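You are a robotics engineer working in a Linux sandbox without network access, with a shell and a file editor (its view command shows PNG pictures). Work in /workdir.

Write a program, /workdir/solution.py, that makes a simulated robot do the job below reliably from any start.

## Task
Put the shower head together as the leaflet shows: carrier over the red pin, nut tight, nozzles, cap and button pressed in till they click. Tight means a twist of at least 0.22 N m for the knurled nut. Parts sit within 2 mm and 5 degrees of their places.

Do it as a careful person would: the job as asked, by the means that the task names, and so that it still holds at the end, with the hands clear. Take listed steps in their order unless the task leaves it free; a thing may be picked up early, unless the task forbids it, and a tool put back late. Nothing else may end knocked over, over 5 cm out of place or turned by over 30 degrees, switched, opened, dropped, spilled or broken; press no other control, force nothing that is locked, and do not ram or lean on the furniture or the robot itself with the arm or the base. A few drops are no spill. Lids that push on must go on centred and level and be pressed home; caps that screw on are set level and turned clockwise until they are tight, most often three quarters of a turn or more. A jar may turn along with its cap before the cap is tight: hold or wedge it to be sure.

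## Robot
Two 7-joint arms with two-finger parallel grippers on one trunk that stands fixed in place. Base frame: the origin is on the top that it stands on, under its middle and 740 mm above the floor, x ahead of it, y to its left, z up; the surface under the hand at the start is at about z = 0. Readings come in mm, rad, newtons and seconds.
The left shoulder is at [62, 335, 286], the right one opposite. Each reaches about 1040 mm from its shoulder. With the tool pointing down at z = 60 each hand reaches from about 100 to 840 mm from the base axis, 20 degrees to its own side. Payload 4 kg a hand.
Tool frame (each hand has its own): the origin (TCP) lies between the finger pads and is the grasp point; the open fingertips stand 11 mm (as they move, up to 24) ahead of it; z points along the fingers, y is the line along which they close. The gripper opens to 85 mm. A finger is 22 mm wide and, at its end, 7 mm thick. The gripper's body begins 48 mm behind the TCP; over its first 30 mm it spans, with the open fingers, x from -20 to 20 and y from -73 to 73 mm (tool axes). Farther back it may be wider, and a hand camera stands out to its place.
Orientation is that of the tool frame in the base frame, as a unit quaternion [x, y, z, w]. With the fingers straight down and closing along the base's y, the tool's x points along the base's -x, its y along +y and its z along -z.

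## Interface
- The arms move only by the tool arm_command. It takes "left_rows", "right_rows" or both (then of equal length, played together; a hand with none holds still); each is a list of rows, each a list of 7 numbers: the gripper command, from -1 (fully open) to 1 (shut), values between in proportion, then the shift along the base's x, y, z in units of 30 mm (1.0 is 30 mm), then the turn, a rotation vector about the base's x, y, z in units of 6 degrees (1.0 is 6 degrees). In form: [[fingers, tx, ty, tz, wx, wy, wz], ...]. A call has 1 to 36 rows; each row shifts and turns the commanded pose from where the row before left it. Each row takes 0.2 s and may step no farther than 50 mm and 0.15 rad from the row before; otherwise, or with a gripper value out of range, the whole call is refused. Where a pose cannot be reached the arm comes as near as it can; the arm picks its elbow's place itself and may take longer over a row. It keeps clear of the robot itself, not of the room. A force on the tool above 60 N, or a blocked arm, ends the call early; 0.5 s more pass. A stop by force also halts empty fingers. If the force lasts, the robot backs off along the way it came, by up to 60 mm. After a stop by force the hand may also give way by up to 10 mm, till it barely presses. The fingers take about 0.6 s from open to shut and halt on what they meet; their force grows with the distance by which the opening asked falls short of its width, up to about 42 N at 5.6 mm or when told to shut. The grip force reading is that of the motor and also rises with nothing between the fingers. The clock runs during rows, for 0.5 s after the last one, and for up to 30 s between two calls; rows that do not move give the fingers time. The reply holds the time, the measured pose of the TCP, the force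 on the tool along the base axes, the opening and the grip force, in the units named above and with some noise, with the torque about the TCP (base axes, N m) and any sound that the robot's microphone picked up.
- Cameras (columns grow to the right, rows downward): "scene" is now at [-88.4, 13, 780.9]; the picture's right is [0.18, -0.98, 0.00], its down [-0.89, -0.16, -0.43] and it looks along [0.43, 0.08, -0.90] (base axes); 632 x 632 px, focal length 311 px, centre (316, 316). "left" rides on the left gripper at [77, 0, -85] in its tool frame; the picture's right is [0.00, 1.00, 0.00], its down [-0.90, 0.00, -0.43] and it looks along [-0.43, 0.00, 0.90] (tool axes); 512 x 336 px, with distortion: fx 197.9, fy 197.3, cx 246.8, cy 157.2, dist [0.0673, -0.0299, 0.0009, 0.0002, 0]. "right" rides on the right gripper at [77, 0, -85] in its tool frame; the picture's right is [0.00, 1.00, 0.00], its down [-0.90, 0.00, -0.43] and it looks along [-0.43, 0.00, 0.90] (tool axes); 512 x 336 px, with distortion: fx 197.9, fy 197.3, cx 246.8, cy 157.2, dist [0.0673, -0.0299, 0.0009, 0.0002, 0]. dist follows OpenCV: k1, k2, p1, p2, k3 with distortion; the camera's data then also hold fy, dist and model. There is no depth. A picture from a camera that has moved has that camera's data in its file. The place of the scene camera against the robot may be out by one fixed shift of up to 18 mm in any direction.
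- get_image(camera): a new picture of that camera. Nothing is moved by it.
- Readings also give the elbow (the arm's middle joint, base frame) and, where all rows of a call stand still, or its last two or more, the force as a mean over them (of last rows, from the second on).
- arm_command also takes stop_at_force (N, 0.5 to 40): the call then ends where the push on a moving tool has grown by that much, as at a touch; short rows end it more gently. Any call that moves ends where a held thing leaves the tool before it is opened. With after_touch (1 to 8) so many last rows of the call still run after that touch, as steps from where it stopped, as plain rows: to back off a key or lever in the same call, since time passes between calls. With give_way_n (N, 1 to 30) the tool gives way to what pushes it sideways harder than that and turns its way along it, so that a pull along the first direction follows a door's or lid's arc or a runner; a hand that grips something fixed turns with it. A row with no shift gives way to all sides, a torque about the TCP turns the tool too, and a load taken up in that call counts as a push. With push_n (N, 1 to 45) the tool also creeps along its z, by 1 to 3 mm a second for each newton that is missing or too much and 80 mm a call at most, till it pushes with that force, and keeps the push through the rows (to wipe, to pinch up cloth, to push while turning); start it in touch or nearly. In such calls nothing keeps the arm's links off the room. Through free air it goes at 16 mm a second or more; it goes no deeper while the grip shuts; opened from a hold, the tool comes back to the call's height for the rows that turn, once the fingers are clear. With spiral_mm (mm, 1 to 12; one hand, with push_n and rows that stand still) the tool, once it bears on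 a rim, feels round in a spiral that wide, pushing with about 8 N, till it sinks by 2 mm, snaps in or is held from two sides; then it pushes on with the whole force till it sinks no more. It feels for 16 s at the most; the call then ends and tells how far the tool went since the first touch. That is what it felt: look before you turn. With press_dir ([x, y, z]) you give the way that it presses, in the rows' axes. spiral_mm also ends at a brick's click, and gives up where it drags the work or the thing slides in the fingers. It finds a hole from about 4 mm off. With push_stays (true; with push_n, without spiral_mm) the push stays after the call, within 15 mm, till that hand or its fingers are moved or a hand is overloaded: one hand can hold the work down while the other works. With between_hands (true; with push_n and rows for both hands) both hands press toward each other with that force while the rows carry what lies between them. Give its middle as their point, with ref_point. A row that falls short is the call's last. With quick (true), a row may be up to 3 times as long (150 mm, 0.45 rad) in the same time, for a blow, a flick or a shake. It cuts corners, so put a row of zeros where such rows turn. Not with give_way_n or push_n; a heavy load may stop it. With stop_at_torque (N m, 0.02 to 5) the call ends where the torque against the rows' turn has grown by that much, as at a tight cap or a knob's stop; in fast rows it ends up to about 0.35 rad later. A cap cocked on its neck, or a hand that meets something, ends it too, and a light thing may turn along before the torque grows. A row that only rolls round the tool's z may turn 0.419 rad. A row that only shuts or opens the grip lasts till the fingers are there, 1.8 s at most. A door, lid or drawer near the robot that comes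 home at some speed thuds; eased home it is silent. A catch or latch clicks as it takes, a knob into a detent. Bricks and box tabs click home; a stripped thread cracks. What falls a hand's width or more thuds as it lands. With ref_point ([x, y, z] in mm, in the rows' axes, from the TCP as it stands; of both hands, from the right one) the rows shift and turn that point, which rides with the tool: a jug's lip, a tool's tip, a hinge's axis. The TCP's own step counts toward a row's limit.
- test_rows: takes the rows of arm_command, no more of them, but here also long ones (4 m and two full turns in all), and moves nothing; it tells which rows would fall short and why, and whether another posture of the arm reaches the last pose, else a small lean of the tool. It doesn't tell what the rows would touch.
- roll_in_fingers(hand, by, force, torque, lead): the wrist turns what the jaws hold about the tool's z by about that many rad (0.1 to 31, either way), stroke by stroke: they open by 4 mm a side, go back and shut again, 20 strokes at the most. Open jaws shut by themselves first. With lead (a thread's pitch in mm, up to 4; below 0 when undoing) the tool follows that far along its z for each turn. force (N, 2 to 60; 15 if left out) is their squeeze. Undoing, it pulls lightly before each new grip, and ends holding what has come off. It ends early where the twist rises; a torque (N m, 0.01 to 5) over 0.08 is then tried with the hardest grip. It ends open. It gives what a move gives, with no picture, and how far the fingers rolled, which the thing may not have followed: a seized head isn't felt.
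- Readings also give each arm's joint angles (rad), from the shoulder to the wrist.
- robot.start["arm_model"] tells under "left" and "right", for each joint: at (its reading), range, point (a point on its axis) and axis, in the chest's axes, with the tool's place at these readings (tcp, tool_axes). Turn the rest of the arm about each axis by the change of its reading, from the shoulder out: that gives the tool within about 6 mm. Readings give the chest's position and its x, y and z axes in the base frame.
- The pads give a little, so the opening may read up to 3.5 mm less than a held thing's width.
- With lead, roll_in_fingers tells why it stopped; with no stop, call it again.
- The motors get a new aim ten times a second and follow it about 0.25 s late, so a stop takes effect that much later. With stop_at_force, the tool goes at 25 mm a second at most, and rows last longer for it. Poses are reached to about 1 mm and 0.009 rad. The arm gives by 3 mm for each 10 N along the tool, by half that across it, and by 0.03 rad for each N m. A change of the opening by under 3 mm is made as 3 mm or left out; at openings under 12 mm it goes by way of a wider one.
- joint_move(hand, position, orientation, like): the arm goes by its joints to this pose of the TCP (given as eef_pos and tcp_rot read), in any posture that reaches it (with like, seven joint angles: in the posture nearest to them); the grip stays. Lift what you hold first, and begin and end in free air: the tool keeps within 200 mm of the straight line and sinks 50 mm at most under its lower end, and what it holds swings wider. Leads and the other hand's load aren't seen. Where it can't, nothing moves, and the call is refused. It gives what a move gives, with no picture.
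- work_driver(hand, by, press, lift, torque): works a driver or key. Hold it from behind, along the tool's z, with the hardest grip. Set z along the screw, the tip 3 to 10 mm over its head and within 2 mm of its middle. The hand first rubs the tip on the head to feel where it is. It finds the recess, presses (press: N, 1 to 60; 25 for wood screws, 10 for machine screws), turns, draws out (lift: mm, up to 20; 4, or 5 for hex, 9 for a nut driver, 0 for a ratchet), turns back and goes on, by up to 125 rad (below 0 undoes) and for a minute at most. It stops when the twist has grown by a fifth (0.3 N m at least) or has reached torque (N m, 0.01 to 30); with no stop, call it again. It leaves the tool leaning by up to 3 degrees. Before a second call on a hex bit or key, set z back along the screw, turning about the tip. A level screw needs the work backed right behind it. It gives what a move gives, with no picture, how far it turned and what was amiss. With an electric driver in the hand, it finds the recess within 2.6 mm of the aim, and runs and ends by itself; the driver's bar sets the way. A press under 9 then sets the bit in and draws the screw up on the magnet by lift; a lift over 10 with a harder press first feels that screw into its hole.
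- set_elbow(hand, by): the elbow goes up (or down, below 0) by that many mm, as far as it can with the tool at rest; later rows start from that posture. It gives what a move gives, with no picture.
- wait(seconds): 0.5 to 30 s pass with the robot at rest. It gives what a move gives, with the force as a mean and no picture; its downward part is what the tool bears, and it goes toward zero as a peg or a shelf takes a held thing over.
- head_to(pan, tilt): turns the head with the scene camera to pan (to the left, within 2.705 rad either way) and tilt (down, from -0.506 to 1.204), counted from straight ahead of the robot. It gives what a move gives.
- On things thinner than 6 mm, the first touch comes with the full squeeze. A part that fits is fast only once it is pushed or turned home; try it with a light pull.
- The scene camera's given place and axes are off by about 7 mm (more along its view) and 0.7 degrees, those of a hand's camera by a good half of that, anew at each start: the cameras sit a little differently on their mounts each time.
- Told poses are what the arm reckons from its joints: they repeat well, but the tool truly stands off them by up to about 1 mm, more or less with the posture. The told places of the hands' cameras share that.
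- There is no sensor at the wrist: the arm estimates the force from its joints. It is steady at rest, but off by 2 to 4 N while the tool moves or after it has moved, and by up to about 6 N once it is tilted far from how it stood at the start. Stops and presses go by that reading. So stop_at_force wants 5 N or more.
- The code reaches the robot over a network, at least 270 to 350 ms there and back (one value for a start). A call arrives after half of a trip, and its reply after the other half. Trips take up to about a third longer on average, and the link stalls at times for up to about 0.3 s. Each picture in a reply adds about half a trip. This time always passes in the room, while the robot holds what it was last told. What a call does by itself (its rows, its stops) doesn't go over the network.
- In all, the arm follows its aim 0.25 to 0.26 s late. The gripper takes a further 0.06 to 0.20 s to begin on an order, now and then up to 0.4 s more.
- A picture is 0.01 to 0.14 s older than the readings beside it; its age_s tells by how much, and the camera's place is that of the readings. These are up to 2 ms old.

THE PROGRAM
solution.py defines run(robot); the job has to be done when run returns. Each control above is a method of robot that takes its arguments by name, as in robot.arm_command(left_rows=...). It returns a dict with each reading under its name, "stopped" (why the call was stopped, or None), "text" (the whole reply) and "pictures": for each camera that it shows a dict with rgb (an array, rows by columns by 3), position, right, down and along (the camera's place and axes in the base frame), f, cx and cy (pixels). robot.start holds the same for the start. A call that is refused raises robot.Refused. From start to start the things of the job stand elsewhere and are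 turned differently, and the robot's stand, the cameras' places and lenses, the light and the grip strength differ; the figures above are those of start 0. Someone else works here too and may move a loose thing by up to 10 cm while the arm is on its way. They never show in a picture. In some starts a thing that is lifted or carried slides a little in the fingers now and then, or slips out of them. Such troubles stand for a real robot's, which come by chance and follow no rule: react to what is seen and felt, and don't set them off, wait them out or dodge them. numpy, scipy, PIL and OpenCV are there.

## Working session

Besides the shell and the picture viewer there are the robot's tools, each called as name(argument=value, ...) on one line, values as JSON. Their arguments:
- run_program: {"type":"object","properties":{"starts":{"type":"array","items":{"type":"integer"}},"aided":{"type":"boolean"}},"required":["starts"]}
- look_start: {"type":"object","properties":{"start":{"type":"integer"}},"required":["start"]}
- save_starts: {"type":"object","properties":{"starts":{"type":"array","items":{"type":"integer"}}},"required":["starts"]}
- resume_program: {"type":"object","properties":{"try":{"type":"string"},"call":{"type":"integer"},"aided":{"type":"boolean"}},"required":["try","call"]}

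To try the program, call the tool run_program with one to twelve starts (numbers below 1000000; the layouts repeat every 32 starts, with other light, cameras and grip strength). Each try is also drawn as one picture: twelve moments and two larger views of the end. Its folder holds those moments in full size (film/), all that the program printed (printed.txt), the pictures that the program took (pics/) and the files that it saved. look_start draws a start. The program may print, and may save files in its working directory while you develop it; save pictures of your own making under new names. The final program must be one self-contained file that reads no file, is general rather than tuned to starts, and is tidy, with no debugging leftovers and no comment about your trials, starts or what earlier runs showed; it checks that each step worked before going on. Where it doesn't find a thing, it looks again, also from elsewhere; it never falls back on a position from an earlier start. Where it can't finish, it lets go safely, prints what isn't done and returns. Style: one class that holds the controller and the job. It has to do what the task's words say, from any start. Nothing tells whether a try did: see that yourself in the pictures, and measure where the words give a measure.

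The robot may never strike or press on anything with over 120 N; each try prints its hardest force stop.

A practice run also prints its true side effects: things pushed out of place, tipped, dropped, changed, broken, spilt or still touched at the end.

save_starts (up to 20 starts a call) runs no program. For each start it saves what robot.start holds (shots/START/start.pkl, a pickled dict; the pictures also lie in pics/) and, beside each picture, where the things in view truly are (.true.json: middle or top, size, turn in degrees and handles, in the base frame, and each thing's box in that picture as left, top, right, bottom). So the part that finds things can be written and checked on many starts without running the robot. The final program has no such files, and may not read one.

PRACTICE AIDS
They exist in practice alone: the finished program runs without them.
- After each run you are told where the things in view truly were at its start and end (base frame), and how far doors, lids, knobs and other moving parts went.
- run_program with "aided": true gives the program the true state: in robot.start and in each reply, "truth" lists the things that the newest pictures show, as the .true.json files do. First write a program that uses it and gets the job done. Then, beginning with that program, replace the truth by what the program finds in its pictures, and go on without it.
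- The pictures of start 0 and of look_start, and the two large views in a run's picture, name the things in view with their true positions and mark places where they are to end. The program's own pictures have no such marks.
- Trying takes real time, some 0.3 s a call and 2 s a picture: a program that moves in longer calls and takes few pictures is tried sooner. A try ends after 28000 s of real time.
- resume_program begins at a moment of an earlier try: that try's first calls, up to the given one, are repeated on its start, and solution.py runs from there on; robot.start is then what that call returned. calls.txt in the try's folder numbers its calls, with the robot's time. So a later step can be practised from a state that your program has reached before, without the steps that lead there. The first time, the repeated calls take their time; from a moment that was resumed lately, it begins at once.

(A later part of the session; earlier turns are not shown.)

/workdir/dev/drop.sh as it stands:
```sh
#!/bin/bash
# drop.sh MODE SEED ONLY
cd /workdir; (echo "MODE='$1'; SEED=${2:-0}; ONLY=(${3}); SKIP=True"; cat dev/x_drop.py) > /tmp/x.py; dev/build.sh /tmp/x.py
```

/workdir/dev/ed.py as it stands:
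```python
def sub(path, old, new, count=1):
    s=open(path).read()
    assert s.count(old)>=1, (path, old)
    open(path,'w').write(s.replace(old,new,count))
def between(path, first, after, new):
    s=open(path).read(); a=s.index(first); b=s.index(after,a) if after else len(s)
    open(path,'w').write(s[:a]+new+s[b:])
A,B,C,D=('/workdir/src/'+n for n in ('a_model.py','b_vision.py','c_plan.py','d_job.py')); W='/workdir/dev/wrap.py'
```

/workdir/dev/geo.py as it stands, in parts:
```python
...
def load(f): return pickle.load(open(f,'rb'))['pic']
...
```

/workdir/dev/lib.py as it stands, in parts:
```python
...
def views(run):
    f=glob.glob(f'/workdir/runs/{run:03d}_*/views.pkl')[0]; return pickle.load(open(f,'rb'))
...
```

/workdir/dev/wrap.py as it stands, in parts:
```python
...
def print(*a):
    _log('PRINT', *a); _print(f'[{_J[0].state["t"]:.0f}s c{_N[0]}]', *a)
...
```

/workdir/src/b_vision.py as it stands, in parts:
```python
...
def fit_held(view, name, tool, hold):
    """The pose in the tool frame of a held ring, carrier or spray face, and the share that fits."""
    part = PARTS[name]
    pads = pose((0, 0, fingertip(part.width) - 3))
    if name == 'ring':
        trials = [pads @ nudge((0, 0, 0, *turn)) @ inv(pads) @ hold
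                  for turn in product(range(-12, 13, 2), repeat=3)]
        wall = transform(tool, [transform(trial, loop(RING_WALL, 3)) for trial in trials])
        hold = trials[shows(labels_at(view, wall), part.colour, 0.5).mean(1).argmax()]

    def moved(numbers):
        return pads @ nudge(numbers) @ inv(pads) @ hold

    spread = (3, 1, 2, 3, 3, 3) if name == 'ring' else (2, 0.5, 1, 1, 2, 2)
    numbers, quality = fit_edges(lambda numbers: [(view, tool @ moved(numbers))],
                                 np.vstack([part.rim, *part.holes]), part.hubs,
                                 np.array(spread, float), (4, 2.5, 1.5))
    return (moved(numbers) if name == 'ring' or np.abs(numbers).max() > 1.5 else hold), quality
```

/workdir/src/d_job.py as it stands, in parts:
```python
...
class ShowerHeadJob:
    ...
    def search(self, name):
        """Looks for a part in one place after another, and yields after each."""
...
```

```bash
cd /workdir && awk '/^do_step ring/,/^do_step rain/' runs/026_start7/log.txt | cut -c1-170 | head -60; grep -B3 -A12 "no longer where" runs/026_start5/log.txt | cut -c1-170 | head -50
```

```text
do_step ring
pick ring
  c67 159s l arm_c  [348.6   0.5 134.8  -0.2   0.1] F [ 0  0 -1] w 18.0   
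  c68 162s l joint  [400.9 233.3 135.1  -0.1   0.1] F [ 0 -1  1] w 18.0 q [ 0.3  0.4  0.   2.1 -0.   0.7 -0.3]  
  c69 look left #18
    seen ring(461,172) spra(379,346) known 12
    fit [-0.02 -0.6   0.    0.    0.    0.  ] q0.94
  c70 164s l arm_c  [461.8 232.4 134.5  -0.2   0.2] F [-2  0  1] w 18.0    err [ 0.5 -0.  -0.5]
  c71 166s l arm_c  [461.5 232.6  59.9  -0.2   0.1] F [0 0 2] w 18.0    err [0.2 0.2 0.1]
  c72 168s l arm_c {'stop_at_force': 14} [460.9 232.5  37.7  -0.2   0.1] F [ 0 -1  2] w 18.0    err [-0.4  0.1 -0.1]
  c73 169s l arm_c  [461.2 232.4  37.9  -0.2   0.1] F [0 0 2] w 6.8   
  c74 170s l arm_c  [460.9 232.5  62.5  -0.2   0. ] F [ 0  0 -1] w 6.8    err [-0.4  0.1 -0.3]
  c75 172s l arm_c  [460.7 232.7 135.5  -0.2   0. ] F [-1 -2  0] w 6.8    err [-0.6  0.3  0.5]
insert ring
  c76 174s l joint  [358.4  43.9 135.2 -45.2   0.2] F [-1  1  1] w 6.8 q [ 0.8  0.5 -0.   1.9 -0.   0.8  0. ]  
measure_hold
  c77 look left #19
    true 0.4 0.2 0.4 0
    fit [-1.16  0.23  1.38 -1.14 -0.28  1.19] q0.96
  c78 176s l arm_c  [358.   42.3 134.7 -46.1   1.1] F [-1  0  0] w 6.8    err [-0.   0.  -0.3]
  c79 177s l arm_c  [358.4  43.   81.6 -46.1   1.2] F [0 0 1] w 6.8    err [-0.4  0.3 -0.7]
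  c80 178s l arm_c  [359.2  42.5  76.1 -46.1   1.2] F [-1  0  2] w 6.8    err [ 0.4 -0.2 -0.2]
  c81 180s l arm_c  [359.1  42.6  70.7 -46.1   1.2] F [0 0 1] w 6.8    err [ 0.3 -0.1 -0.2]
  c82 181s l arm_c  [359.   42.6  70.7 -46.1   1.2] F [0 0 1] w 12.7   
  c83 182s l arm_c  [359.   42.6  95.6 -46.1   1.2] F [ 0  0 -1] w 12.7    err [ 0.2 -0.1 -0.3]
  c84 184s l arm_c  [358.2  42.7 135.6 -46.1   1.3] F [ 0  0 -1] w 12.7    err [0.1 0.4 0.6]
check_seat ring
  c85 look left #20
    fit [-0.22  0.31  0.91  1.26 -0.31 -0.17] q0.85
do_step carrier
pick carrier
park
  c86 187s l joint  [499.4 330.6 600.5   0.1  40. ] F [1 0 1] w 12.7 q [-0.  -0.1  0.   1.2 -0.   1.3  0. ]  
  c87 189s r arm_c  [ 500.  -330.2  599.9    0.5   40.1] F [ 0 -2 -1] w 32.5   
  c88 193s r joint  [125.3  84.1 135.   74.9   0.3] F [0 1 0] w 32.5 q [ 1.4  0.5 -0.   1.9  0.   0.8 -0.1]  
  c89 look right #21
    seen carr(139,142) jet (213,25) known 11
    fit [-0.51  0.69  0.    0.    0.    0.  ] q0.75
    fit [0.7  0.38 0.   0.   0.   0.62] q0.83
  c90 195s r arm_c  [139.2 143.  134.7  80.8   0.2] F [ 0  1 -1] w 32.5    err [-0.1  0.2 -0.3]
  c91 197s r arm_c  [139.2 142.1  56.6  80.8   0.2] F [ 0 -1  0] w 32.5    err [-0.1 -0.7 -1. ]
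  c92 199s r arm_c {'stop_at_force': 14} [139.5 142.4  35.5  80.7   0. ] F [0 0 0] w 32.5    err [ 0.2 -0.4 -0.1]
  c93 200s r arm_c  [139.4 142.2  35.7  80.7   0. ] F [0 0 1] w 19.2   
  c94 202s r arm_c  [139.1 143.   60.8  80.7   0. ] F [ 0 -2 -1] w 19.2    err [-0.2  0.2  0.2]
  c95 203s r arm_c  [139.  142.5 134.4  80.7   0. ] F [-1 -1 -3] w 19.2    err [-0.3 -0.3 -0.6]
insert carrier
  c96 209s r joint  [314.3   0.9 135.6 -44.8   0.2] F [ 0 -1 -1] w 19.2 q [ 0.9  0.5  0.   1.9 -0.   0.8 -1.7]  
measure_hold
  c97 look right #22
    true -0.1 -0.5 0.4 0
    fit [-0.13 -0.02 -0.05  0.08 -0.03  0.11] q0.82
  c98 211s r arm_c  [314.4   0.8 135.2 -44.7   0.1] F [ 0 -1 -1] w 19.2    err [-0.   0.3  0.2]
  c99 212s r arm_c  [314.8   0.2 117.3 -44.7   0.1] F [-1  0 -1] w 19.2    err [ 0.4 -0.3 -0.4]
  c100 213s r arm_c  [314.1   0.5 111.6 -44.7   0.1] F [ 0  0 -2] w 19.2    err [-0.3 -0.  -0.1]
  c101 215s r arm_c {'stop_at_force': 11} [314.7   0.4  81.5 -44.7   0.1] F [-1  0 -2] w 19.2    err [ 0.3 -0.1  0.3]
    height_over -0.20
    height_over -0.20
  c102 216s r arm_c  [314.7   0.3  81.5 -44.7   0.1] F [-1  0 -1] w 26.0   
  c103 218s r arm_c  [313.9   0.8 106.2 -44.7   0.1] F [ 1  1 -2] w 26.0    err [-0.5  0.3 -0. ]
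  c104 219s r arm_c  [314.9   0.4 135.2 -44.7   0.1] F [ 0  1 -1] w 26.0    err [ 0.5 -0.1  0.2]
  c184 354s l arm_c  [450.2  12.3 134.3 -90.1   0.2] F [0 0 1] w 31.7    err [-0.5  0.7 -0.7]
  c185 355s l arm_c  [450.8  12.1  54.  -90.2   0.2] F [-1  0  0] w 31.7    err [ 0.1  0.5 -0.6]
  c186 look left #33
PRINT jet nozzle: the jet nozzle is no longer where it was
recover
  c187 358s l arm_c  [451.   11.2  79.9 -90.2   0.2] F [-1  2  1] w 31.7    err [ 0.3 -0.4  0.3]
  c188 359s l arm_c  [450.7  11.5 135.1 -90.2   0.1] F [-2  0 -1] w 31.7    err [-0.  -0.1  0.1]
pick jet nozzle
  c189 360s l joint  [451.   71.5 135.4 -90.2   0.3] F [-1  0  0] w 31.7 q [ 0.6  0.6 -0.   1.7  0.   0.9  1. ]  
  c190 look left #34
    seen  known 6
PRINT jet nozzle: the jet nozzle is no longer where it was
recover
pick jet nozzle
  c191 364s l joint  [420.1 238.8 134.9 -90.2   0.2] F [2 0 1] w 31.7 q [ 0.2  0.4 -0.   2.   0.   0.7  1.3]  
  c192 look left #35
    seen jet (419,179) jet (645,184) known 6
    fit [ 0.69 -0.54  0.    0.    0.    0.  ] q0.73
  c193 366s l arm_c  [419.9 178.3 135.2 -90.2   0.1] F [-1  0  1] w 31.7    err [0.4 0.2 0.2]
  c194 367s l arm_c  [419.  178.4  54.8 -90.2   0.2] F [0 0 0] w 31.7    err [-0.5  0.3  0.2]
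  c195 look left #36
    fit [-0.14  0.22  0.    0.    0.    0.  ] q0.86
    mark jet nozzle 0.054 0
  c196 370s l arm_c {'stop_at_force': 14} [419.6 178.2  32.4 -90.2   0.2] F [-1  0  1] w 31.7    err [ 0.1  0.1 -0.2]
```

```bash
cd /workdir && cat dev/x_drop.py && python3 - <<'E'
exec(open('dev/ed.py').read())
sub(B,"""    return (moved(numbers) if name == 'ring' or np.abs(numbers).max() > 1.5 else hold), quality
""","""    slid = name == 'ring' or np.abs(numbers).max() > 1.5
    return moved(numbers if slid else numbers * (0.7, 0, 0, 0, 0, 0.5)), quality
""")
E
dev/drop.sh body 1 ""
```

```text
def MAIN(job):
    rng = np.random.default_rng(int(abs(job.state['left_eef_pos'][0]) * 10) + SEED)
    insert = job.insert; done = set()
    def dropping(step):
        k = len(job.remaining)
        if k in done or (ONLY and step.name not in ONLY) or (k in (9, 6) and SKIP):
            return insert(step)
        done.add(k)
        body = job.body[job.hand]
        if MODE == 'table':
            way = (body - job.tool())[:3, 3] * (1, 1, 0); d = norm(way); way /= d
            far = np.clip(d - (190 if step.name in DISCS else 130), 0, 200) * rng.uniform(0.3, 1)
            job.move(pose(way * far) @ job.aim[job.hand]); speed = 20 if far > 0 else -20
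        else:
            cost, seat = job.plan_seat(job.hand, step, job.hold); T = hover_over(seat @ inv(job.hold))
            a = rng.uniform(0, 360); way = np.array(polar(1, a)); speed = rng.uniform(0, 15)
            job.travel(pose(-way * rng.uniform(10, 110 if step.name in DISCS else 70)) @ T)
        name = job.held; job.held = None; where = (job.tool() @ job.hold)[:3, 3]
        f = 1 - 2 * (job.reading('gripper_width') + 14) / 85; s = (way * speed / 30).tolist()
        job.call('arm_command', **{job.hand + '_rows': [[1, *s, 0, 0, 0]] + [[f, *s, 0, 0, 0]] * 3})
        job.opening[job.hand] = job.reading('gripper_width'); job.aim[job.hand] = job.tool()
        job.upset[name] = where + way * speed * 3
        raise RuntimeError('DROP')
    job.insert = dropping
    job.survey()
    while job.remaining:
        try: job.do_step(job.remaining[0])
        except RuntimeError as e:
            print('GAVE UP', e)
            if job.remaining[0].name in ('carrier', 'spray face'): break
        job.remaining.pop(0)
    job.park()
```

run_program(starts=[5,2], aided=true)

```text
start 5: the program ran to its end; ended at 3502 s after 1556 calls; force stops 0; side effects: hs button on the floor; picture: runs/027_start5/film.png
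truly, at the start (base frame, mm): water filter middle [433.0, 70.0, 10.0], turned 160.0 degrees; flow limiter middle [546.0, -76.0, 7.0], turned -93.0 degrees; sealing ring middle [763.0, -105.0, 15.0], turned 180.0 degrees; nozzle carrier middle [773.0, 70.0, 11.0], turned -147.0 degrees; spray face middle [986.0, -47.0, 14.0], turned 117.0 degrees; rain nozzle middle [218.0, 78.0, 9.0], turned 111.0 degrees; jet nozzle middle [420.0, 178.0, 9.0], turned 69.0 degrees; rain nozzle middle [334.0, 132.0, 9.0], turned 100.0 degrees; jet nozzle middle [645.0, 184.0, 9.0], turned 90.0 degrees; rain nozzle middle [304.0, -54.0, 9.0], turned -119.0 degrees; jet nozzle middle [451.0, 10.0, 9.0], turned -134.0 degrees; knurled nut middle [455.0, -111.0, 6.0], turned 152.0 degrees; trim cap middle [301.0, -178.0, 7.0], turned -49.0 degrees; mode button middle [350.0, -73.0, 8.0], turned -40.0 degrees; leaflet middle [615.0, -306.0, 133.0], turned -176.0 degrees
truly, at the end (base frame, mm): spray face middle [599.0, 36.0, 54.0], turned -180.0 degrees; rain nozzle middle [560.0, 36.0, 58.0], turned 15.0 degrees; jet nozzle middle [580.0, 1.0, 58.0], turned -91.0 degrees; rain nozzle middle [620.0, 70.0, 58.0], turned 99.0 degrees; jet nozzle middle [580.0, 70.0, 58.0], turned 134.0 degrees; rain nozzle middle [620.0, 1.0, 58.0], turned 10.0 degrees; jet nozzle middle [640.0, 36.0, 58.0], turned -8.0 degrees; knurled nut middle [600.0, 35.0, 74.0], turned 112.0 degrees; trim cap middle [600.0, 35.0, 81.0], turned -90.0 degrees; mode button middle [-295.0, 318.0, -730.0], turned 162.0 degrees
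[126s c43] filter: DROP
[357s c151] limiter: the fingers did not get the limiter
[380s c165] limiter: DROP
[662s c289] ring: DROP
[784s c359] carrier: DROP
[929s c448] rain nozzle: DROP
[1240s c594] rain nozzle: DROP
[1437s c692] jet nozzle: DROP
[1981s c933] jet nozzle: DROP
[2400s c1117] spray face: DROP
[2508s c1185] nut: DROP
[2807s c1284] cap: DROP
[3040s c1385] button: DROP
[3145s c1427] button: the fingers did not get the button
[3202s c1448] button: the fingers did not get the button
[3260s c1469] button: the fingers did not get the button
[3318s c1490] button: the fingers did not get the button
[3376s c1511] button: the fingers did not get the button
[3434s c1532] button: the fingers did not get the button
[3493s c1553] button: the fingers did not get the button
[3496s c1555] GAVE UP the button could not be fitted
sim 3501s calls 1556 pics 359 cpu 492s

start 2: the program ran to its end; ended at 3684 s after 1693 calls; force stops 0; side effects: hs trim on the floor; picture: runs/027_start2/film.png
truly, at the start (base frame, mm): water filter middle [503.0, 64.0, 10.0], turned -94.0 degrees; sealing ring middle [454.0, 209.0, 15.0], turned -95.0 degrees; nozzle carrier middle [228.0, 324.0, 11.0], turned 157.0 degrees; spray face middle [458.0, 376.0, 14.0], turned -5.0 degrees; rain nozzle middle [248.0, -154.0, 9.0], turned 30.0 degrees; jet nozzle middle [431.0, 84.0, 9.0], turned -95.0 degrees; rain nozzle middle [194.0, 21.0, 9.0], turned -44.0 degrees; jet nozzle middle [530.0, -267.0, 9.0], turned 97.0 degrees; rain nozzle middle [208.0, -355.0, 9.0], turned -17.0 degrees; jet nozzle middle [159.0, -311.0, 9.0], turned 140.0 degrees; knurled nut middle [262.0, -420.0, 6.0], turned -94.0 degrees; trim cap middle [394.0, -182.0, 7.0], turned -78.0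 degrees; mode button middle [249.0, -249.0, 8.0], turned 148.0 degrees; ring rest middle [454.0, 209.0, 6.0], turned -95.0 degrees; leaflet middle [663.0, 68.0, 133.0], turned -87.0 degrees
truly, at the end (base frame, mm): sealing ring middle [316.0, 1.0, 43.0], turned -48.0 degrees; nozzle carrier middle [316.0, 1.0, 57.0], turned -90.0 degrees; spray face middle [170.0, -230.0, 14.0], turned -97.0 degrees; rain nozzle middle [281.0, 21.0, 58.0], turned -16.0 degrees; jet nozzle middle [316.0, 41.0, 58.0], turned -173.0 degrees; rain nozzle middle [350.0, 21.0, 58.0], turned 88.0 degrees; jet nozzle middle [281.0, -19.0, 58.0], turned -159.0 degrees; rain nozzle middle [316.0, -39.0, 58.0], turned 2.0 degrees; knurled nut middle [410.0, 155.0, 6.0], turned -79.0 degrees; mode button middle [433.0, 0.0, 40.0], turned -29.0 degrees
[120s c43] filter: DROP
[259s c118] limiter: it slipped out of the fingers
[333s c152] limiter: DROP
[612s c279] ring: DROP
[704s c328] carrier: DROP
[815s c393] rain nozzle: DROP
[1003s c484] rain nozzle: it slipped out of the fingers
[1119s c545] jet nozzle: DROP
[1485s c709] jet nozzle: DROP
[1743s c823] spray face: DROP
[1894s c916] nut: DROP
[2008s c963] nut: it slipped out of the fingers
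[2110s c1008] nut: the fingers did not get the nut
[2125s c1017] nut: the nut is no longer where it was
[2231s c1063] nut: the fingers did not get the nut
[2284s c1088] nut: the fingers did not get the nut
[2302s c1097] nut: the nut is no longer where it was
[2404s c1143] nut: the fingers did not get the nut
[2406s c1145] GAVE UP the nut could not be fitted
[2425s c1156] cap: DROP
[2519s c1198] cap: the fingers did not get the cap
[2586s c1226] cap: it slipped out of the fingers
[2658s c1263] cap: the cap is no longer where it was
[2763s c1307] cap: the cap cannot be reached
[2850s c1341] cap: the cap is no longer where it was
[2925s c1375] cap: the cap is no longer where it was
[3048s c1421] cap: the fingers did not get the cap
[3051s c1423] GAVE UP the cap could not be fitted
[3077s c1435] button: DROP
[3186s c1487] button: the button did not click
[3414s c1581] button: it slipped out of the fingers
sim 3684s calls 1693 pics 463 cpu 702s
```

```bash
cd /workdir && W=700 python3 dev/summ.py 027_
```

```text
== 027_start2
filt <DROP> [#0 0.17] [#1 0.10] [#2 0.03] [#3 1.03 z10 t0/0] [#4 1.00 z10 t0/0]
limi LEFT <it slipped out of the fingers> [#5 0.93 z7 t0/180] [#6 0.95 z7 t0/180] [#7 0.94 z7 t0/180] <DROP> [#8 0.77 z34 t90/90] [#9 0.75 z34 t90/90] [#10 0.78 z31 t73/90] [#11 0.76 z34 t0/90] PUT [#12 0.97 z7 t90/90] [#13 0.98 z7 t90/90] PUT [#14 0.96 z7 t0/0] [#15 0.96 z7 t0/0]
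ring <DROP> [#16 0.83 z47 t5/5] [#17 0.83 z47 t5/5]
carr <DROP> [#18 0.75 z37 t25/26] PUT [#19 0.80 z10 t0/0]
rain <DROP> [#20 0.90 z8 t0/0] [#21 0.93 z8 t0/0] snap
rain [#22 0.97 z8 t0/0] [#23 0.97 z8 t0/0] snap
rain [#24 1.03 z8 t0/0] [#25 1.02 z8 t0/0] thud LEFT <it slipped out of the fingers> [#26 1.00 z8 t0/0] [#27 1.01 z8 t0/0] [#28 1.01 z8 t0/0] snap
jet thud <DROP> [#29 1.01 z8 t0/0] [#30 1.00 z8 t0/0] PUT [#31 0.97 z8 t0/0] [#32 0.97 z8 t0/0] snap
jet [#33 0.99 z8 t0/0] [#34 0.98 z8 t0/0] snap
jet [#35 1.02 z8 t0/0] [#36 1.02 z8 t0/0] PUT [#37 1.00 z8 t0/0] REF REF REF REF REF [#38 1.00 z8 t0/0] <DROP> [#39 0.76 z60 t31/37] [#40 0.72 z60 t36/37] [#41 0.74 z61 t30/37] [#42 0.77 z61 t33/37] [#43 0.76 z60 t146/37] PUT [#44 1.00 z8 t0/0] [#45 1.01 z8 t0/0] z4.9 SPIRAL snap
spra <DROP> [#46 0.89 z66 t3/3] [#47 0.90 z66 t2/3] PUT [#48 0.99 z14 t0/0]
nut PUT <DROP> [#49 0.47 z65 t62/180 e152] [#50 0.45] [#51 0.48 z65 t105/180 e153] [#52 0.47 z68 t107/180 e156] PUT LEFT <it slipped out of the fingers> [#53 0.48 z30 t116/180 e395] [#54 0.43] [#55 0.49 z77 t90/180 e126] [#56 0.45] [#57 0.43] <fingers did not get the nut> [#58 0.33] <nut is no longer where it was> [#59 0.47 z39 t76/180 e383] [#60 0.43] [#61 0.50 z77 t90/180 e127] [#62 0.44] [#63 0.43] <fingers did not get the nut> [#64 0.42] [#65 0.40] <fingers did not get the nut> [#66 0.44] <nut is no longer where it was> [#67 0.49 z30 t67/180 e400] [#68 0.43] [#69 0.48 z77 t90/180 e125] [#70 0.44] [#71 0.44] <fingers did not get the nut> <GAVE UP the nut could not be fitted>
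cap <DROP> thud, thud [#72 0.44] [#73 0.48 z49 t106/90 e2043] [#74 0.48 z45 t180/90 e2044] [#75 0.46 z45 t180/90 e2053] <fingers did not get the cap> [#76 0.45] [#77 0.44] LEFT <it slipped out of the fingers> [#78 0.48 z42 t90/90 e2119] [#79 0.44] [#80 0.50 z56 t136/90 e1924] [#81 0.41] <cap is no longer where it was> [#82 0.48 z42 t90/90 e2119] [#83 0.43] [#84 0.45] [#85 0.50 z34 t85/90 e2118] [#86 0.53 z34 t72/90 e2119] <cap cannot be reached> [#87 0.55 z70 t99/90 e2116] [#88 0.46 z51 t54/90 e1962] [#89 0.57 z78 t136/90 e1869] [#90 0.39] <cap is no longer where it was> [#91 0.54 z69 t90/90 e2118] [#92 0.48 z51 t54/90 e1962] [#93 0.58 z82 t42/90 e1872] [#94 0.40] <cap is no longer where it 
butt <DROP> [#100 0.93 z10 t90/90] [#101 0.94 z10 t90/90] [#102 0.94 z8 t0/90 e3] PRE <button did not click> [#103 0.76 z46 t180/86] [#104 0.72 z48 t90/86 e3] [#105 0.76 z46 t180/86] [#106 0.75 z46 t180/86] PUT REF REF REF [#107 0.98 z10 t90/90] [#108 0.97 z10 t90/90] PUT LEFT <it slipped out of the fingers> [#109 0.97 z11 t66/66] [#110 0.96 z11 t66/66] PUT [#111 0.98 z10 t90/90] [#112 0.98 z10 t90/90] PUT [#113 0.95 z8 t0/0] [#114 0.94 z8 t0/0] PRE snap arcs44
== 027_start5
filt <DROP> [#0 0.70 z31 t27/30] [#1 0.71 z31 t26/30] [#2 0.66 z42 t129/30 e11] [#3 0.69 z31 t30/30] [#4 0.68 z30 t29/30] PUT [#5 1.02 z10 t0/0] [#6 0.99 z10 t0/0]
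limi <fingers did not get the limiter> thud <DROP> [#7 0.80 z7 t90/90] [#8 0.66 z7 t90/90] PUT [#9 0.99 z7 t90/90] [#10 0.98 z7 t90/90] PUT [#11 0.96 z7 t0/180] [#12 0.96 z7 t0/180]
ring <DROP> [#13 0.78 z38 t27/27] [#14 0.39] [#15 0.83 z38 t27/27]
carr PUT <DROP> [#16 0.72 z59 t24/24] [#17 0.68 z58 t25/24] [#18 0.45] [#19 0.71 z59 t24/24] PUT [#20 0.84 z10 t0/0]
rain <DROP> [#21 0.68 z63 t0/0] [#22 0.39] [#23 0.62 z63 t0/0] [#24 0.66 z63 t0/0] PUT [#25 1.04 z8 t0/0] [#26 1.02 z8 t0/0] snap
rain [#27 1.04 z8 t0/0] [#28 1.02 z8 t0/0] snap
rain [#29 1.06 z8 t0/0] [#30 1.05 z8 t0/0] <DROP> [#31 0.65 z63 t0/0] [#32 0.58 z77 t90/0 e19] [#33 0.63 z63 t0/0] [#34 0.67 z63 t0/0] PUT [#35 1.04 z8 t0/0] [#36 1.02 z8 t0/0] snap
jet <DROP> [#37 0.72 z63 t0/180] [#38 0.57 z16 t90/180 e106] [#39 0.73 z63 t0/180] [#40 0.75 z63 t0/180] PUT [#41 1.01 z8 t0/180] [#42 1.00 z8 t0/180] mark0.012/180 PUT [#43 1.00 z9 t90/90] [#44 0.98 z9 t90/90] PUT [#45 1.01 z8 t0/0] [#46 0.99 z8 t0/0] snap
jet [#47 1.00 z8 t0/0] [#48 0.99 z8 t0/0] snap
jet [#49 0.99 z8 t0/0] [#50 0.98 z8 t0/0] <DROP> [#51 0.99 z9 t90/90] [#52 0.98 z9 t90/90] PUT [#53 1.00 z8 t0/180] [#54 0.99 z8 t0/180] mark0.018/180 PUT [#55 1.01 z9 t90/90] [#56 0.99 z9 t90/90] PUT [#57 1.00 z8 t0/0] [#58 0.99 z8 t0/0] snap
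spra PUT <DROP> [#59 0.89 z47 t31/31] PUT [#60 1.01 z14 t0/0]
nut <DROP> [#61 0.65 z65 t0/0] [#62 0.43] [#63 0.64 z65 t0/0] [#64 0.65 z65 t0/0] PUT [#65 0.94 z6 t0/0] [#66 0.93 z6 t0/0] roll15.7 roll3.33T
cap <DROP> [#67 0.47 z67 t180/180] [#68 0.53 z73 t54/180 e7] [#69 0.53 z67 t0/180] [#70 0.53 z67 t180/180] PUT [#71 0.79 z7 t0/0] [#72 0.74 z7 t0/0] PRE snap
butt <DROP> thud, thud [#73 0.11] [#74 0.69 z10 t90/66 e1024] [#75 0.66 z10 t90/66 e1020] [#76 0.62 z10 t90/66 e1019] <fingers did not get the button> [#77 0.69 z10 t90/66 e1025] [#78 0.73 z10 t90/66 e1024] <fingers did not get the button> [#79 0.73 z10 t90/66 e1040] [#80 0.71 z10 t90/66 e1040] <fingers did not get the button> [#81 0.69 z10 t90/66 e1040] [#82 0.68 z10 t90/66 e1040] <fingers did not get the button> [#83 0.73 z10 t90/66 e1031] [#84 0.73 z10 t90/66 e1032] <fingers did not get the button> [#85 0.68 z10 t90/66 e1029] [#86 0.67 z10 t90/66 e1029] <fingers did not get the button> [#87 0.73 z10 t90/66 e1017] [#88 0.74 z10 t90/66 e1017] <fingers did not get the button> <GAVE UP the bu
```

```bash
cd /workdir && cat dev/v_insp.py | head -30; grep -E "lie #(7[3-9]|8[0-2]) " runs/027_start5/log.txt | cut -c1-150; python3 dev/v_insp.py 027_start5 74 && python3 -c "
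from PIL import Image
a=Image.open('v/a.png'); print(a.size)"
```

```text
exec(open('/workdir/dev/lib.py').read())
r=glob.glob(f'/workdir/runs/{sys.argv[1]}*')[0]; V=pickle.load(open(f'{r}/views.pkl','rb')); I=pickle.load(open(f'{r}/insp.pkl','rb')); ims=[]
half=int(os.environ.get('H',36)); z=int(os.environ.get('K',3))
for k in map(int,sys.argv[2:]):
    e=I[k]; n=e['name']; vs=[mk(V[i]) for i in e['idx']]; F,fit=find_lie(vs,n,e['centre'],e['reach'],setting_of(e,V)); c=transform(F,(0,0,PARTS[n].height/2))
    T=loose_truth(e,V)
    t=min(T,key=lambda t:norm(t['centre']-e['centre'])) if T else dict(centre=c,tilt=-1)
    if os.environ.get('EST'): t=dict(t,centre=c)
    print(k,n,'est',c.round(),round(tilt_of(F)),round(fit,2),'true',t['centre'],t['tilt'])
    row=[]
    for v in vs:
        base=None if not os.environ.get('L') else cv2.resize(PAL[v.labels],None,fx=z/2,fy=z/2,interpolation=0)
        im=draw(v,transform(F,hull_points(n)[::2]+(0,0,PARTS[n].height/2)),z,im=base)
        row.append(tag(crop(v,im,t['centre'],half,z),k))
    ims+=row+[np.zeros_like(row[0])]*(4-len(row))
save('v/a.png',grid(ims,4))
    lie #73 [0.11, 0.05, 0.08, 0.09, 0.05] [624 -87  10] tilt 90 true [-919  405 -740] tilt 66
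    lie #74 [0.69, 0.5, 0.58, 0.64, 0.5] [729 -49  10] tilt 90 true [-1024   367  -740] tilt 66
    lie #75 [0.66, 0.52, 0.56, 0.6, 0.53] [725 -84  10] tilt 90 true [-1020   402  -740] tilt 66
    lie #76 [0.62, 0.51, 0.56, 0.59, 0.52] [724 -87  10] tilt 90 true [-1019   405  -740] tilt 66
    lie #77 [0.65, 0.52, 0.55, 0.69, 0.54] [ 730 -159   10] tilt 90 true [-1025   477  -740] tilt 66
    lie #78 [0.73, 0.54, 0.59, 0.68, 0.58] [ 729 -159   10] tilt 90 true [-1024   477  -740] tilt 66
    lie #79 [0.73, 0.61, 0.68, 0.72, 0.61] [ 745 -160   10] tilt 90 true [-1040   478  -740] tilt 66
    lie #80 [0.71, 0.61, 0.67, 0.7, 0.62] [ 745 -161   10] tilt 90 true [-1040   479  -740] tilt 66
    lie #81 [0.69, 0.59, 0.63, 0.69, 0.62] [ 745 -161   10] tilt 90 true [-1040   479  -740] tilt 66
    lie #82 [0.68, 0.59, 0.63, 0.67, 0.62] [ 745 -161   10] tilt 90 true [-1040   479  -740] tilt 66
74 button est [729. -49.  10.] 90 0.64 true [729.29 -48.67  10.27] -1
(864, 216)
```

View /workdir/v/a.png

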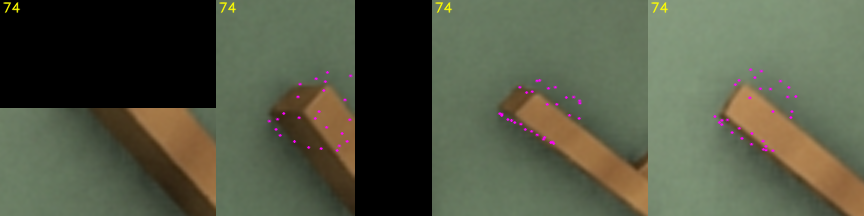

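```bash
cd /workdir && cat dev/lib.py | head -60; python3 - <<'E'
exec(open('/workdir/dev/lib.py').read())
V=pickle.load(open('runs/027_start2/views.pkl','rb'))
log=open('runs/027_start2/log.txt').read().split('\n')
i=[k for k,l in enumerate(log) if 'nut: DROP' in l][0]
print('\n'.join(l[:150] for l in log[i:i+12]))
import re
k=int(re.search(r'#(\d+)',[l for l in log[i:] if ' look ' in l][0]).group(1))
a=cv2.imdecode(V[k]['png'],1)
V5=pickle.load(open('runs/027_start5/views.pkl','rb'))
log=open('runs/027_start5/log.txt').read().split('\n')
i=[k for k,l in enumerate(log) if 'button: DROP' in l][0]
k=int(re.search(r'#(\d+)',[l for l in log[i:] if ' look ' in l][0]).group(1))
b=cv2.imdecode(V5[k]['png'],1)
cv2.imwrite('v/b.png',np.hstack([a,b])[...,::-1])
E
```

```text
import sys,json,pickle,time,glob,os
exec(open('/workdir/src/a_model.py').read()); exec(open('/workdir/src/b_vision.py').read()); exec(open('/workdir/src/c_plan.py').read())
np.set_printoptions(suppress=True,precision=2,linewidth=170)
TN={'water filter':'filter','flow limiter':'limiter','sealing ring':'ring','nozzle carrier':'carrier','spray face':'spray face','rain nozzle':'rain nozzle','jet nozzle':'jet nozzle','knurled nut':'nut','trim cap':'cap','mode button':'button'}
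PAL=np.array([(110,160,110),(70,110,70),(0,255,0),(0,80,255),(255,140,0),(255,0,0),(140,80,20),(230,200,90),(255,255,255),(200,170,160),(120,120,120),(0,0,0),(255,0,255)],np.uint8)
def save(f,rgb): cv2.imwrite(f,np.ascontiguousarray(rgb[...,::-1]))
def grid(ims,n):
    h=max(i.shape[0] for i in ims); w=max(i.shape[1] for i in ims)
    ims=[np.pad(i,((0,h-i.shape[0]),(0,w-i.shape[1]),(0,0))) for i in ims]
    while len(ims)%n: ims.append(np.zeros_like(ims[0]))
    return np.vstack([np.hstack(ims[i:i+n]) for i in range(0,len(ims),n)])
def up(im,k): return cv2.resize(np.ascontiguousarray(im),None,fx=k,fy=k,interpolation=cv2.INTER_CUBIC)
def toolof(rd,h):
    T=pose(rd[h+'_eef_pos']); T[:3,:3]=Rotation.from_quat(rd[h+'_tcp_rot']).as_matrix(); return T
def draw(view,pts,k=2,col=(255,0,255),im=None):
    if im is None: im=up((view.rgb*255).round().astype(np.uint8),k).copy()
    for u,v in (project(view,np.asarray(pts,float))+.5)*k-.5:
        if abs(u)<9999 and abs(v)<9999: cv2.circle(im,(int(round(u*16)),int(round(v*16))),12,col,-1,cv2.LINE_AA,4)
    return im
def views(run):
    f=glob.glob(f'/workdir/runs/{run:03d}_*/views.pkl')[0]; return pickle.load(open(f,'rb'))
def mk(d):
    p=dict(d['pic']); p['rgb']=cv2.imdecode(d['png'],1); v=make_view(p,d['mount'])
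    if d['cam']!='scene': hide_fingers(v,d['tool'],d['w'])
    return v
def crop(v,im,P,half,k):
    u,w=(project(v,np.asarray(P,float))*k).astype(int); h=half*k
    im=np.pad(im,((h,h),(h,h),(0,0))); return im[max(w,0):max(w,0)+2*h,max(u,0):max(u,0)+2*h]
def tag(im,t):
    im=np.ascontiguousarray(im); cv2.putText(im,str(t),(2,12),0,0.45,(255,255,0),1,cv2.LINE_AA); return im
def setting_of(e,V):
    if 'setting' in e: b,s,m=e['setting']; return Setting(b,s,[Thing(*t) for t in m])
    body=V[e['idx'][0]]['body']; b=body_blocks(body)+[block(pose(),p[0],p[1],p[2]+8,radius=10) for p in e['taken']]
    if len(e['taken'])>=11: b.append(block(body,0,0,60,radius=68))
    return Setting(b,np.zeros(3),[])
def loose_truth(e,V):
    S=setting_of(e,V); n=e['name']
    return [t for i in e['idx'] for t in V[i]['truth'] if TN.get(t['name'])==n and np.abs(np.array(t['centre'])-e['centre'])[:2].max()<e['reach']+5 and ('nozzle' not in n or clearance(np.array([t['centre']]),S.blocks)>-4)]
PRINT nut: DROP
recover
pick nut
look_at 
  c917 1895s r arm_c  [335.9  23.6 134.8  59.6   0.2] F [2 1 1] w 84.7   
  c918 1897s r joint  [320.9   5.6 305.3  52.5   0.3] F [ 3 -2  2] w 84.7 q [ 0.9  0.3 -0.   1.5  0.   1.3  0. ]  
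  c919 look right #221
    odd knurled nut[410.0, 155.0, 6.0]/180
    seen butt(247,-249) cap(394,-183) known 2
inspect nut
look_at 
  c920 1901s r joint  [291.9 -32.1 135.   52.    0.2] F [ 1 -1  3] w 84.7 q [ 0.9  0.4 -0.   2.   0.   0.8 -0. ]  
```

View /workdir/v/b.png

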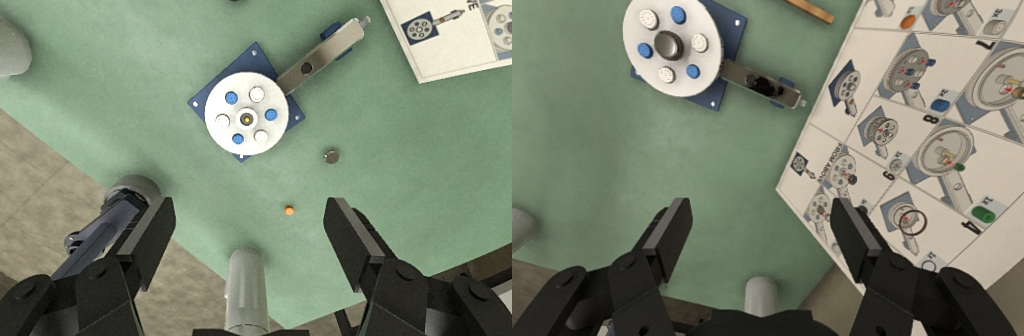

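```bash
cd /workdir && grep -E "lie #(10[0-6]|1[01]|3[789]|4[0-3]) " runs/027_start2/log.txt | cut -c1-150; python3 dev/v_insp.py 027_start2 101 102; grep -B2 -A3 REFUSED runs/027_start2/log.txt | cut -c1-220 | head -30
```

```text
    lie #10 [0.78, 0.74, 0.73] [320 -20  31] tilt 73 true [-1 -1  2] tilt 90
    lie #11 [0.76, 0.74, 0.72] [319 -21  34] tilt 0 true [0 0 0] tilt 90
    lie #37 [1.0, 1.0, 0.94] [ 194 -179    8] tilt 0 true [1 0 0] tilt 0
    lie #38 [1.0, 0.99, 0.93] [ 194 -179    8] tilt 0 true [1 0 0] tilt 0
    lie #39 [0.76, 0.55, 0.61] [349 -19  60] tilt 31 true [0 0 1] tilt 37
    lie #40 [0.72, 0.5, 0.58] [349 -19  60] tilt 36 true [0 0 1] tilt 37
    lie #41 [0.74, 0.64, 0.65] [349 -19  61] tilt 30 true [0 0 0] tilt 37
    lie #42 [0.77, 0.54, 0.6] [349 -19  61] tilt 33 true [0 0 0] tilt 37
    lie #43 [0.76, 0.54, 0.6] [349 -19  60] tilt 146 true [0 0 1] tilt 37
    lie #100 [0.93, 0.91, 0.89, 0.92, 0.84] [403 -86  10] tilt 90 true [1 0 1] tilt 90
    lie #101 [0.94, 0.93, 0.9, 0.93, 0.86] [404 -86  10] tilt 90 true [0 0 1] tilt 90
    lie #102 [0.94, 0.93, 0.88, 0.92, 0.87] [404 -86   8] tilt 0 true [0 0 3] tilt 90
    lie #103 [0.76, 0.74, 0.71, 0.73, 0.75] [433   1  46] tilt 180 true [ 0  0 -1] tilt 86
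    lie #104 [0.71, 0.67, 0.7, 0.72, 0.66] [433   0  48] tilt 90 true [ 0  1 -3] tilt 86
    lie #105 [0.76, 0.74, 0.72, 0.73, 0.75] [433   1  46] tilt 180 true [ 0  0 -1] tilt 86
    lie #106 [0.75, 0.72, 0.71, 0.72, 0.73] [433   2  46] tilt 180 true [ 0 -1 -1] tilt 86
101 button est [404. -86.  10.] 90 0.93 true [404.0, -86.0, 11.0] 90
102 button est [404. -86.   8.] 0 0.93 true [404.0, -86.0, 11.0] 90
  c684 look left #168
    lie #37 [1.0, 1.0, 0.94] [ 194 -179    8] tilt 0 true [1 0 0] tilt 0
  c685 joint_move REFUSED it found no way there; nothing moved
  c686 1433s l joint  [ 153.4 -196.9  179.   -36.9   19.1] F [3 3 0] w 85.1 q [ 1.6  0.7 -0.   1.4  0.4  1.1 -1.1]  
  c687 joint_move REFUSED it found no way there; nothing moved
  c688 1436s l joint  [ 130.8 -196.   212.6  -16.5   28.5] F [-1 -1  0] w 85.1 q [ 1.7  0.6 -0.   1.5  0.6  1.2 -1.7]  
  c689 joint_move REFUSED it found no way there; nothing moved
  c690 1438s l joint  [ 118.1 -197.5  231.7   -4.    33.2] F [1 2 1] w 85.1 q [ 1.8  0.6  0.   1.5  0.6  1.2 -2. ]  
  c691 joint_move REFUSED it found no way there; nothing moved
  c692 joint_move REFUSED it found no way there; nothing moved
  c693 1452s l joint  [ 268.3 -136.8  134.9 -150.    40. ] F [2 0 1] w 85.1 q [ 0.7  0.8 -0.1  1.5 -0.7  1.2  2.2]  
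  c694 1454s l arm_c  [ 249.1 -147.1   85.1 -150.    40. ] F [1 0 0] w 85.1    err [-0.9  0.3 -0. ]
  c695 look left #169
--
    arc 0.12
  c1536 3309s l joint  [331.4 -90.5 173.  -16.5  40.4] F [-1  0 -2] w 21.1 q [ 1.3  0.9  0.   1.2  0.5  1.6 -1.2]  
  c1537 joint_move REFUSED it found no way there; nothing moved
  c1538 3312s l joint  [ 262.  -133.1  207.2   -9.6   49.2] F [-1  1  0] w 21.1 q [ 1.6  0.8  0.   1.4  0.8  1.4 -1.9]  
  c1539 joint_move REFUSED it found no way there; nothing moved
  c1540 3315s l joint  [ 218.4 -155.   224.2    2.8   53. ] F [-2  0 -1] w 21.1 q [ 1.8  0.7  0.   1.5  0.9  1.4 -2.2]  
  c1541 joint_move REFUSED it found no way there; nothing moved
  c1542 3317s l joint  [ 193.  -165.5  232.3   11.2   54.6] F [-1  1  0] w 21.1 q [ 1.8  0.7  0.   1.6  0.9  1.3 -2.4]  
  c1543 3318s l joint  [ 232.3 -167.2  133.7    5.6   60.2] F [-1  2 -2] w 21.1 q [ 1.8  0.9  0.   1.5  1.   1.3 -2.5]  
  c1544 3320s l arm_c  [ 383.  -152.4   46.8    5.6   60.1] F [-2  1 -1] w 21.1    err [-0.   0.2  0. ]
```

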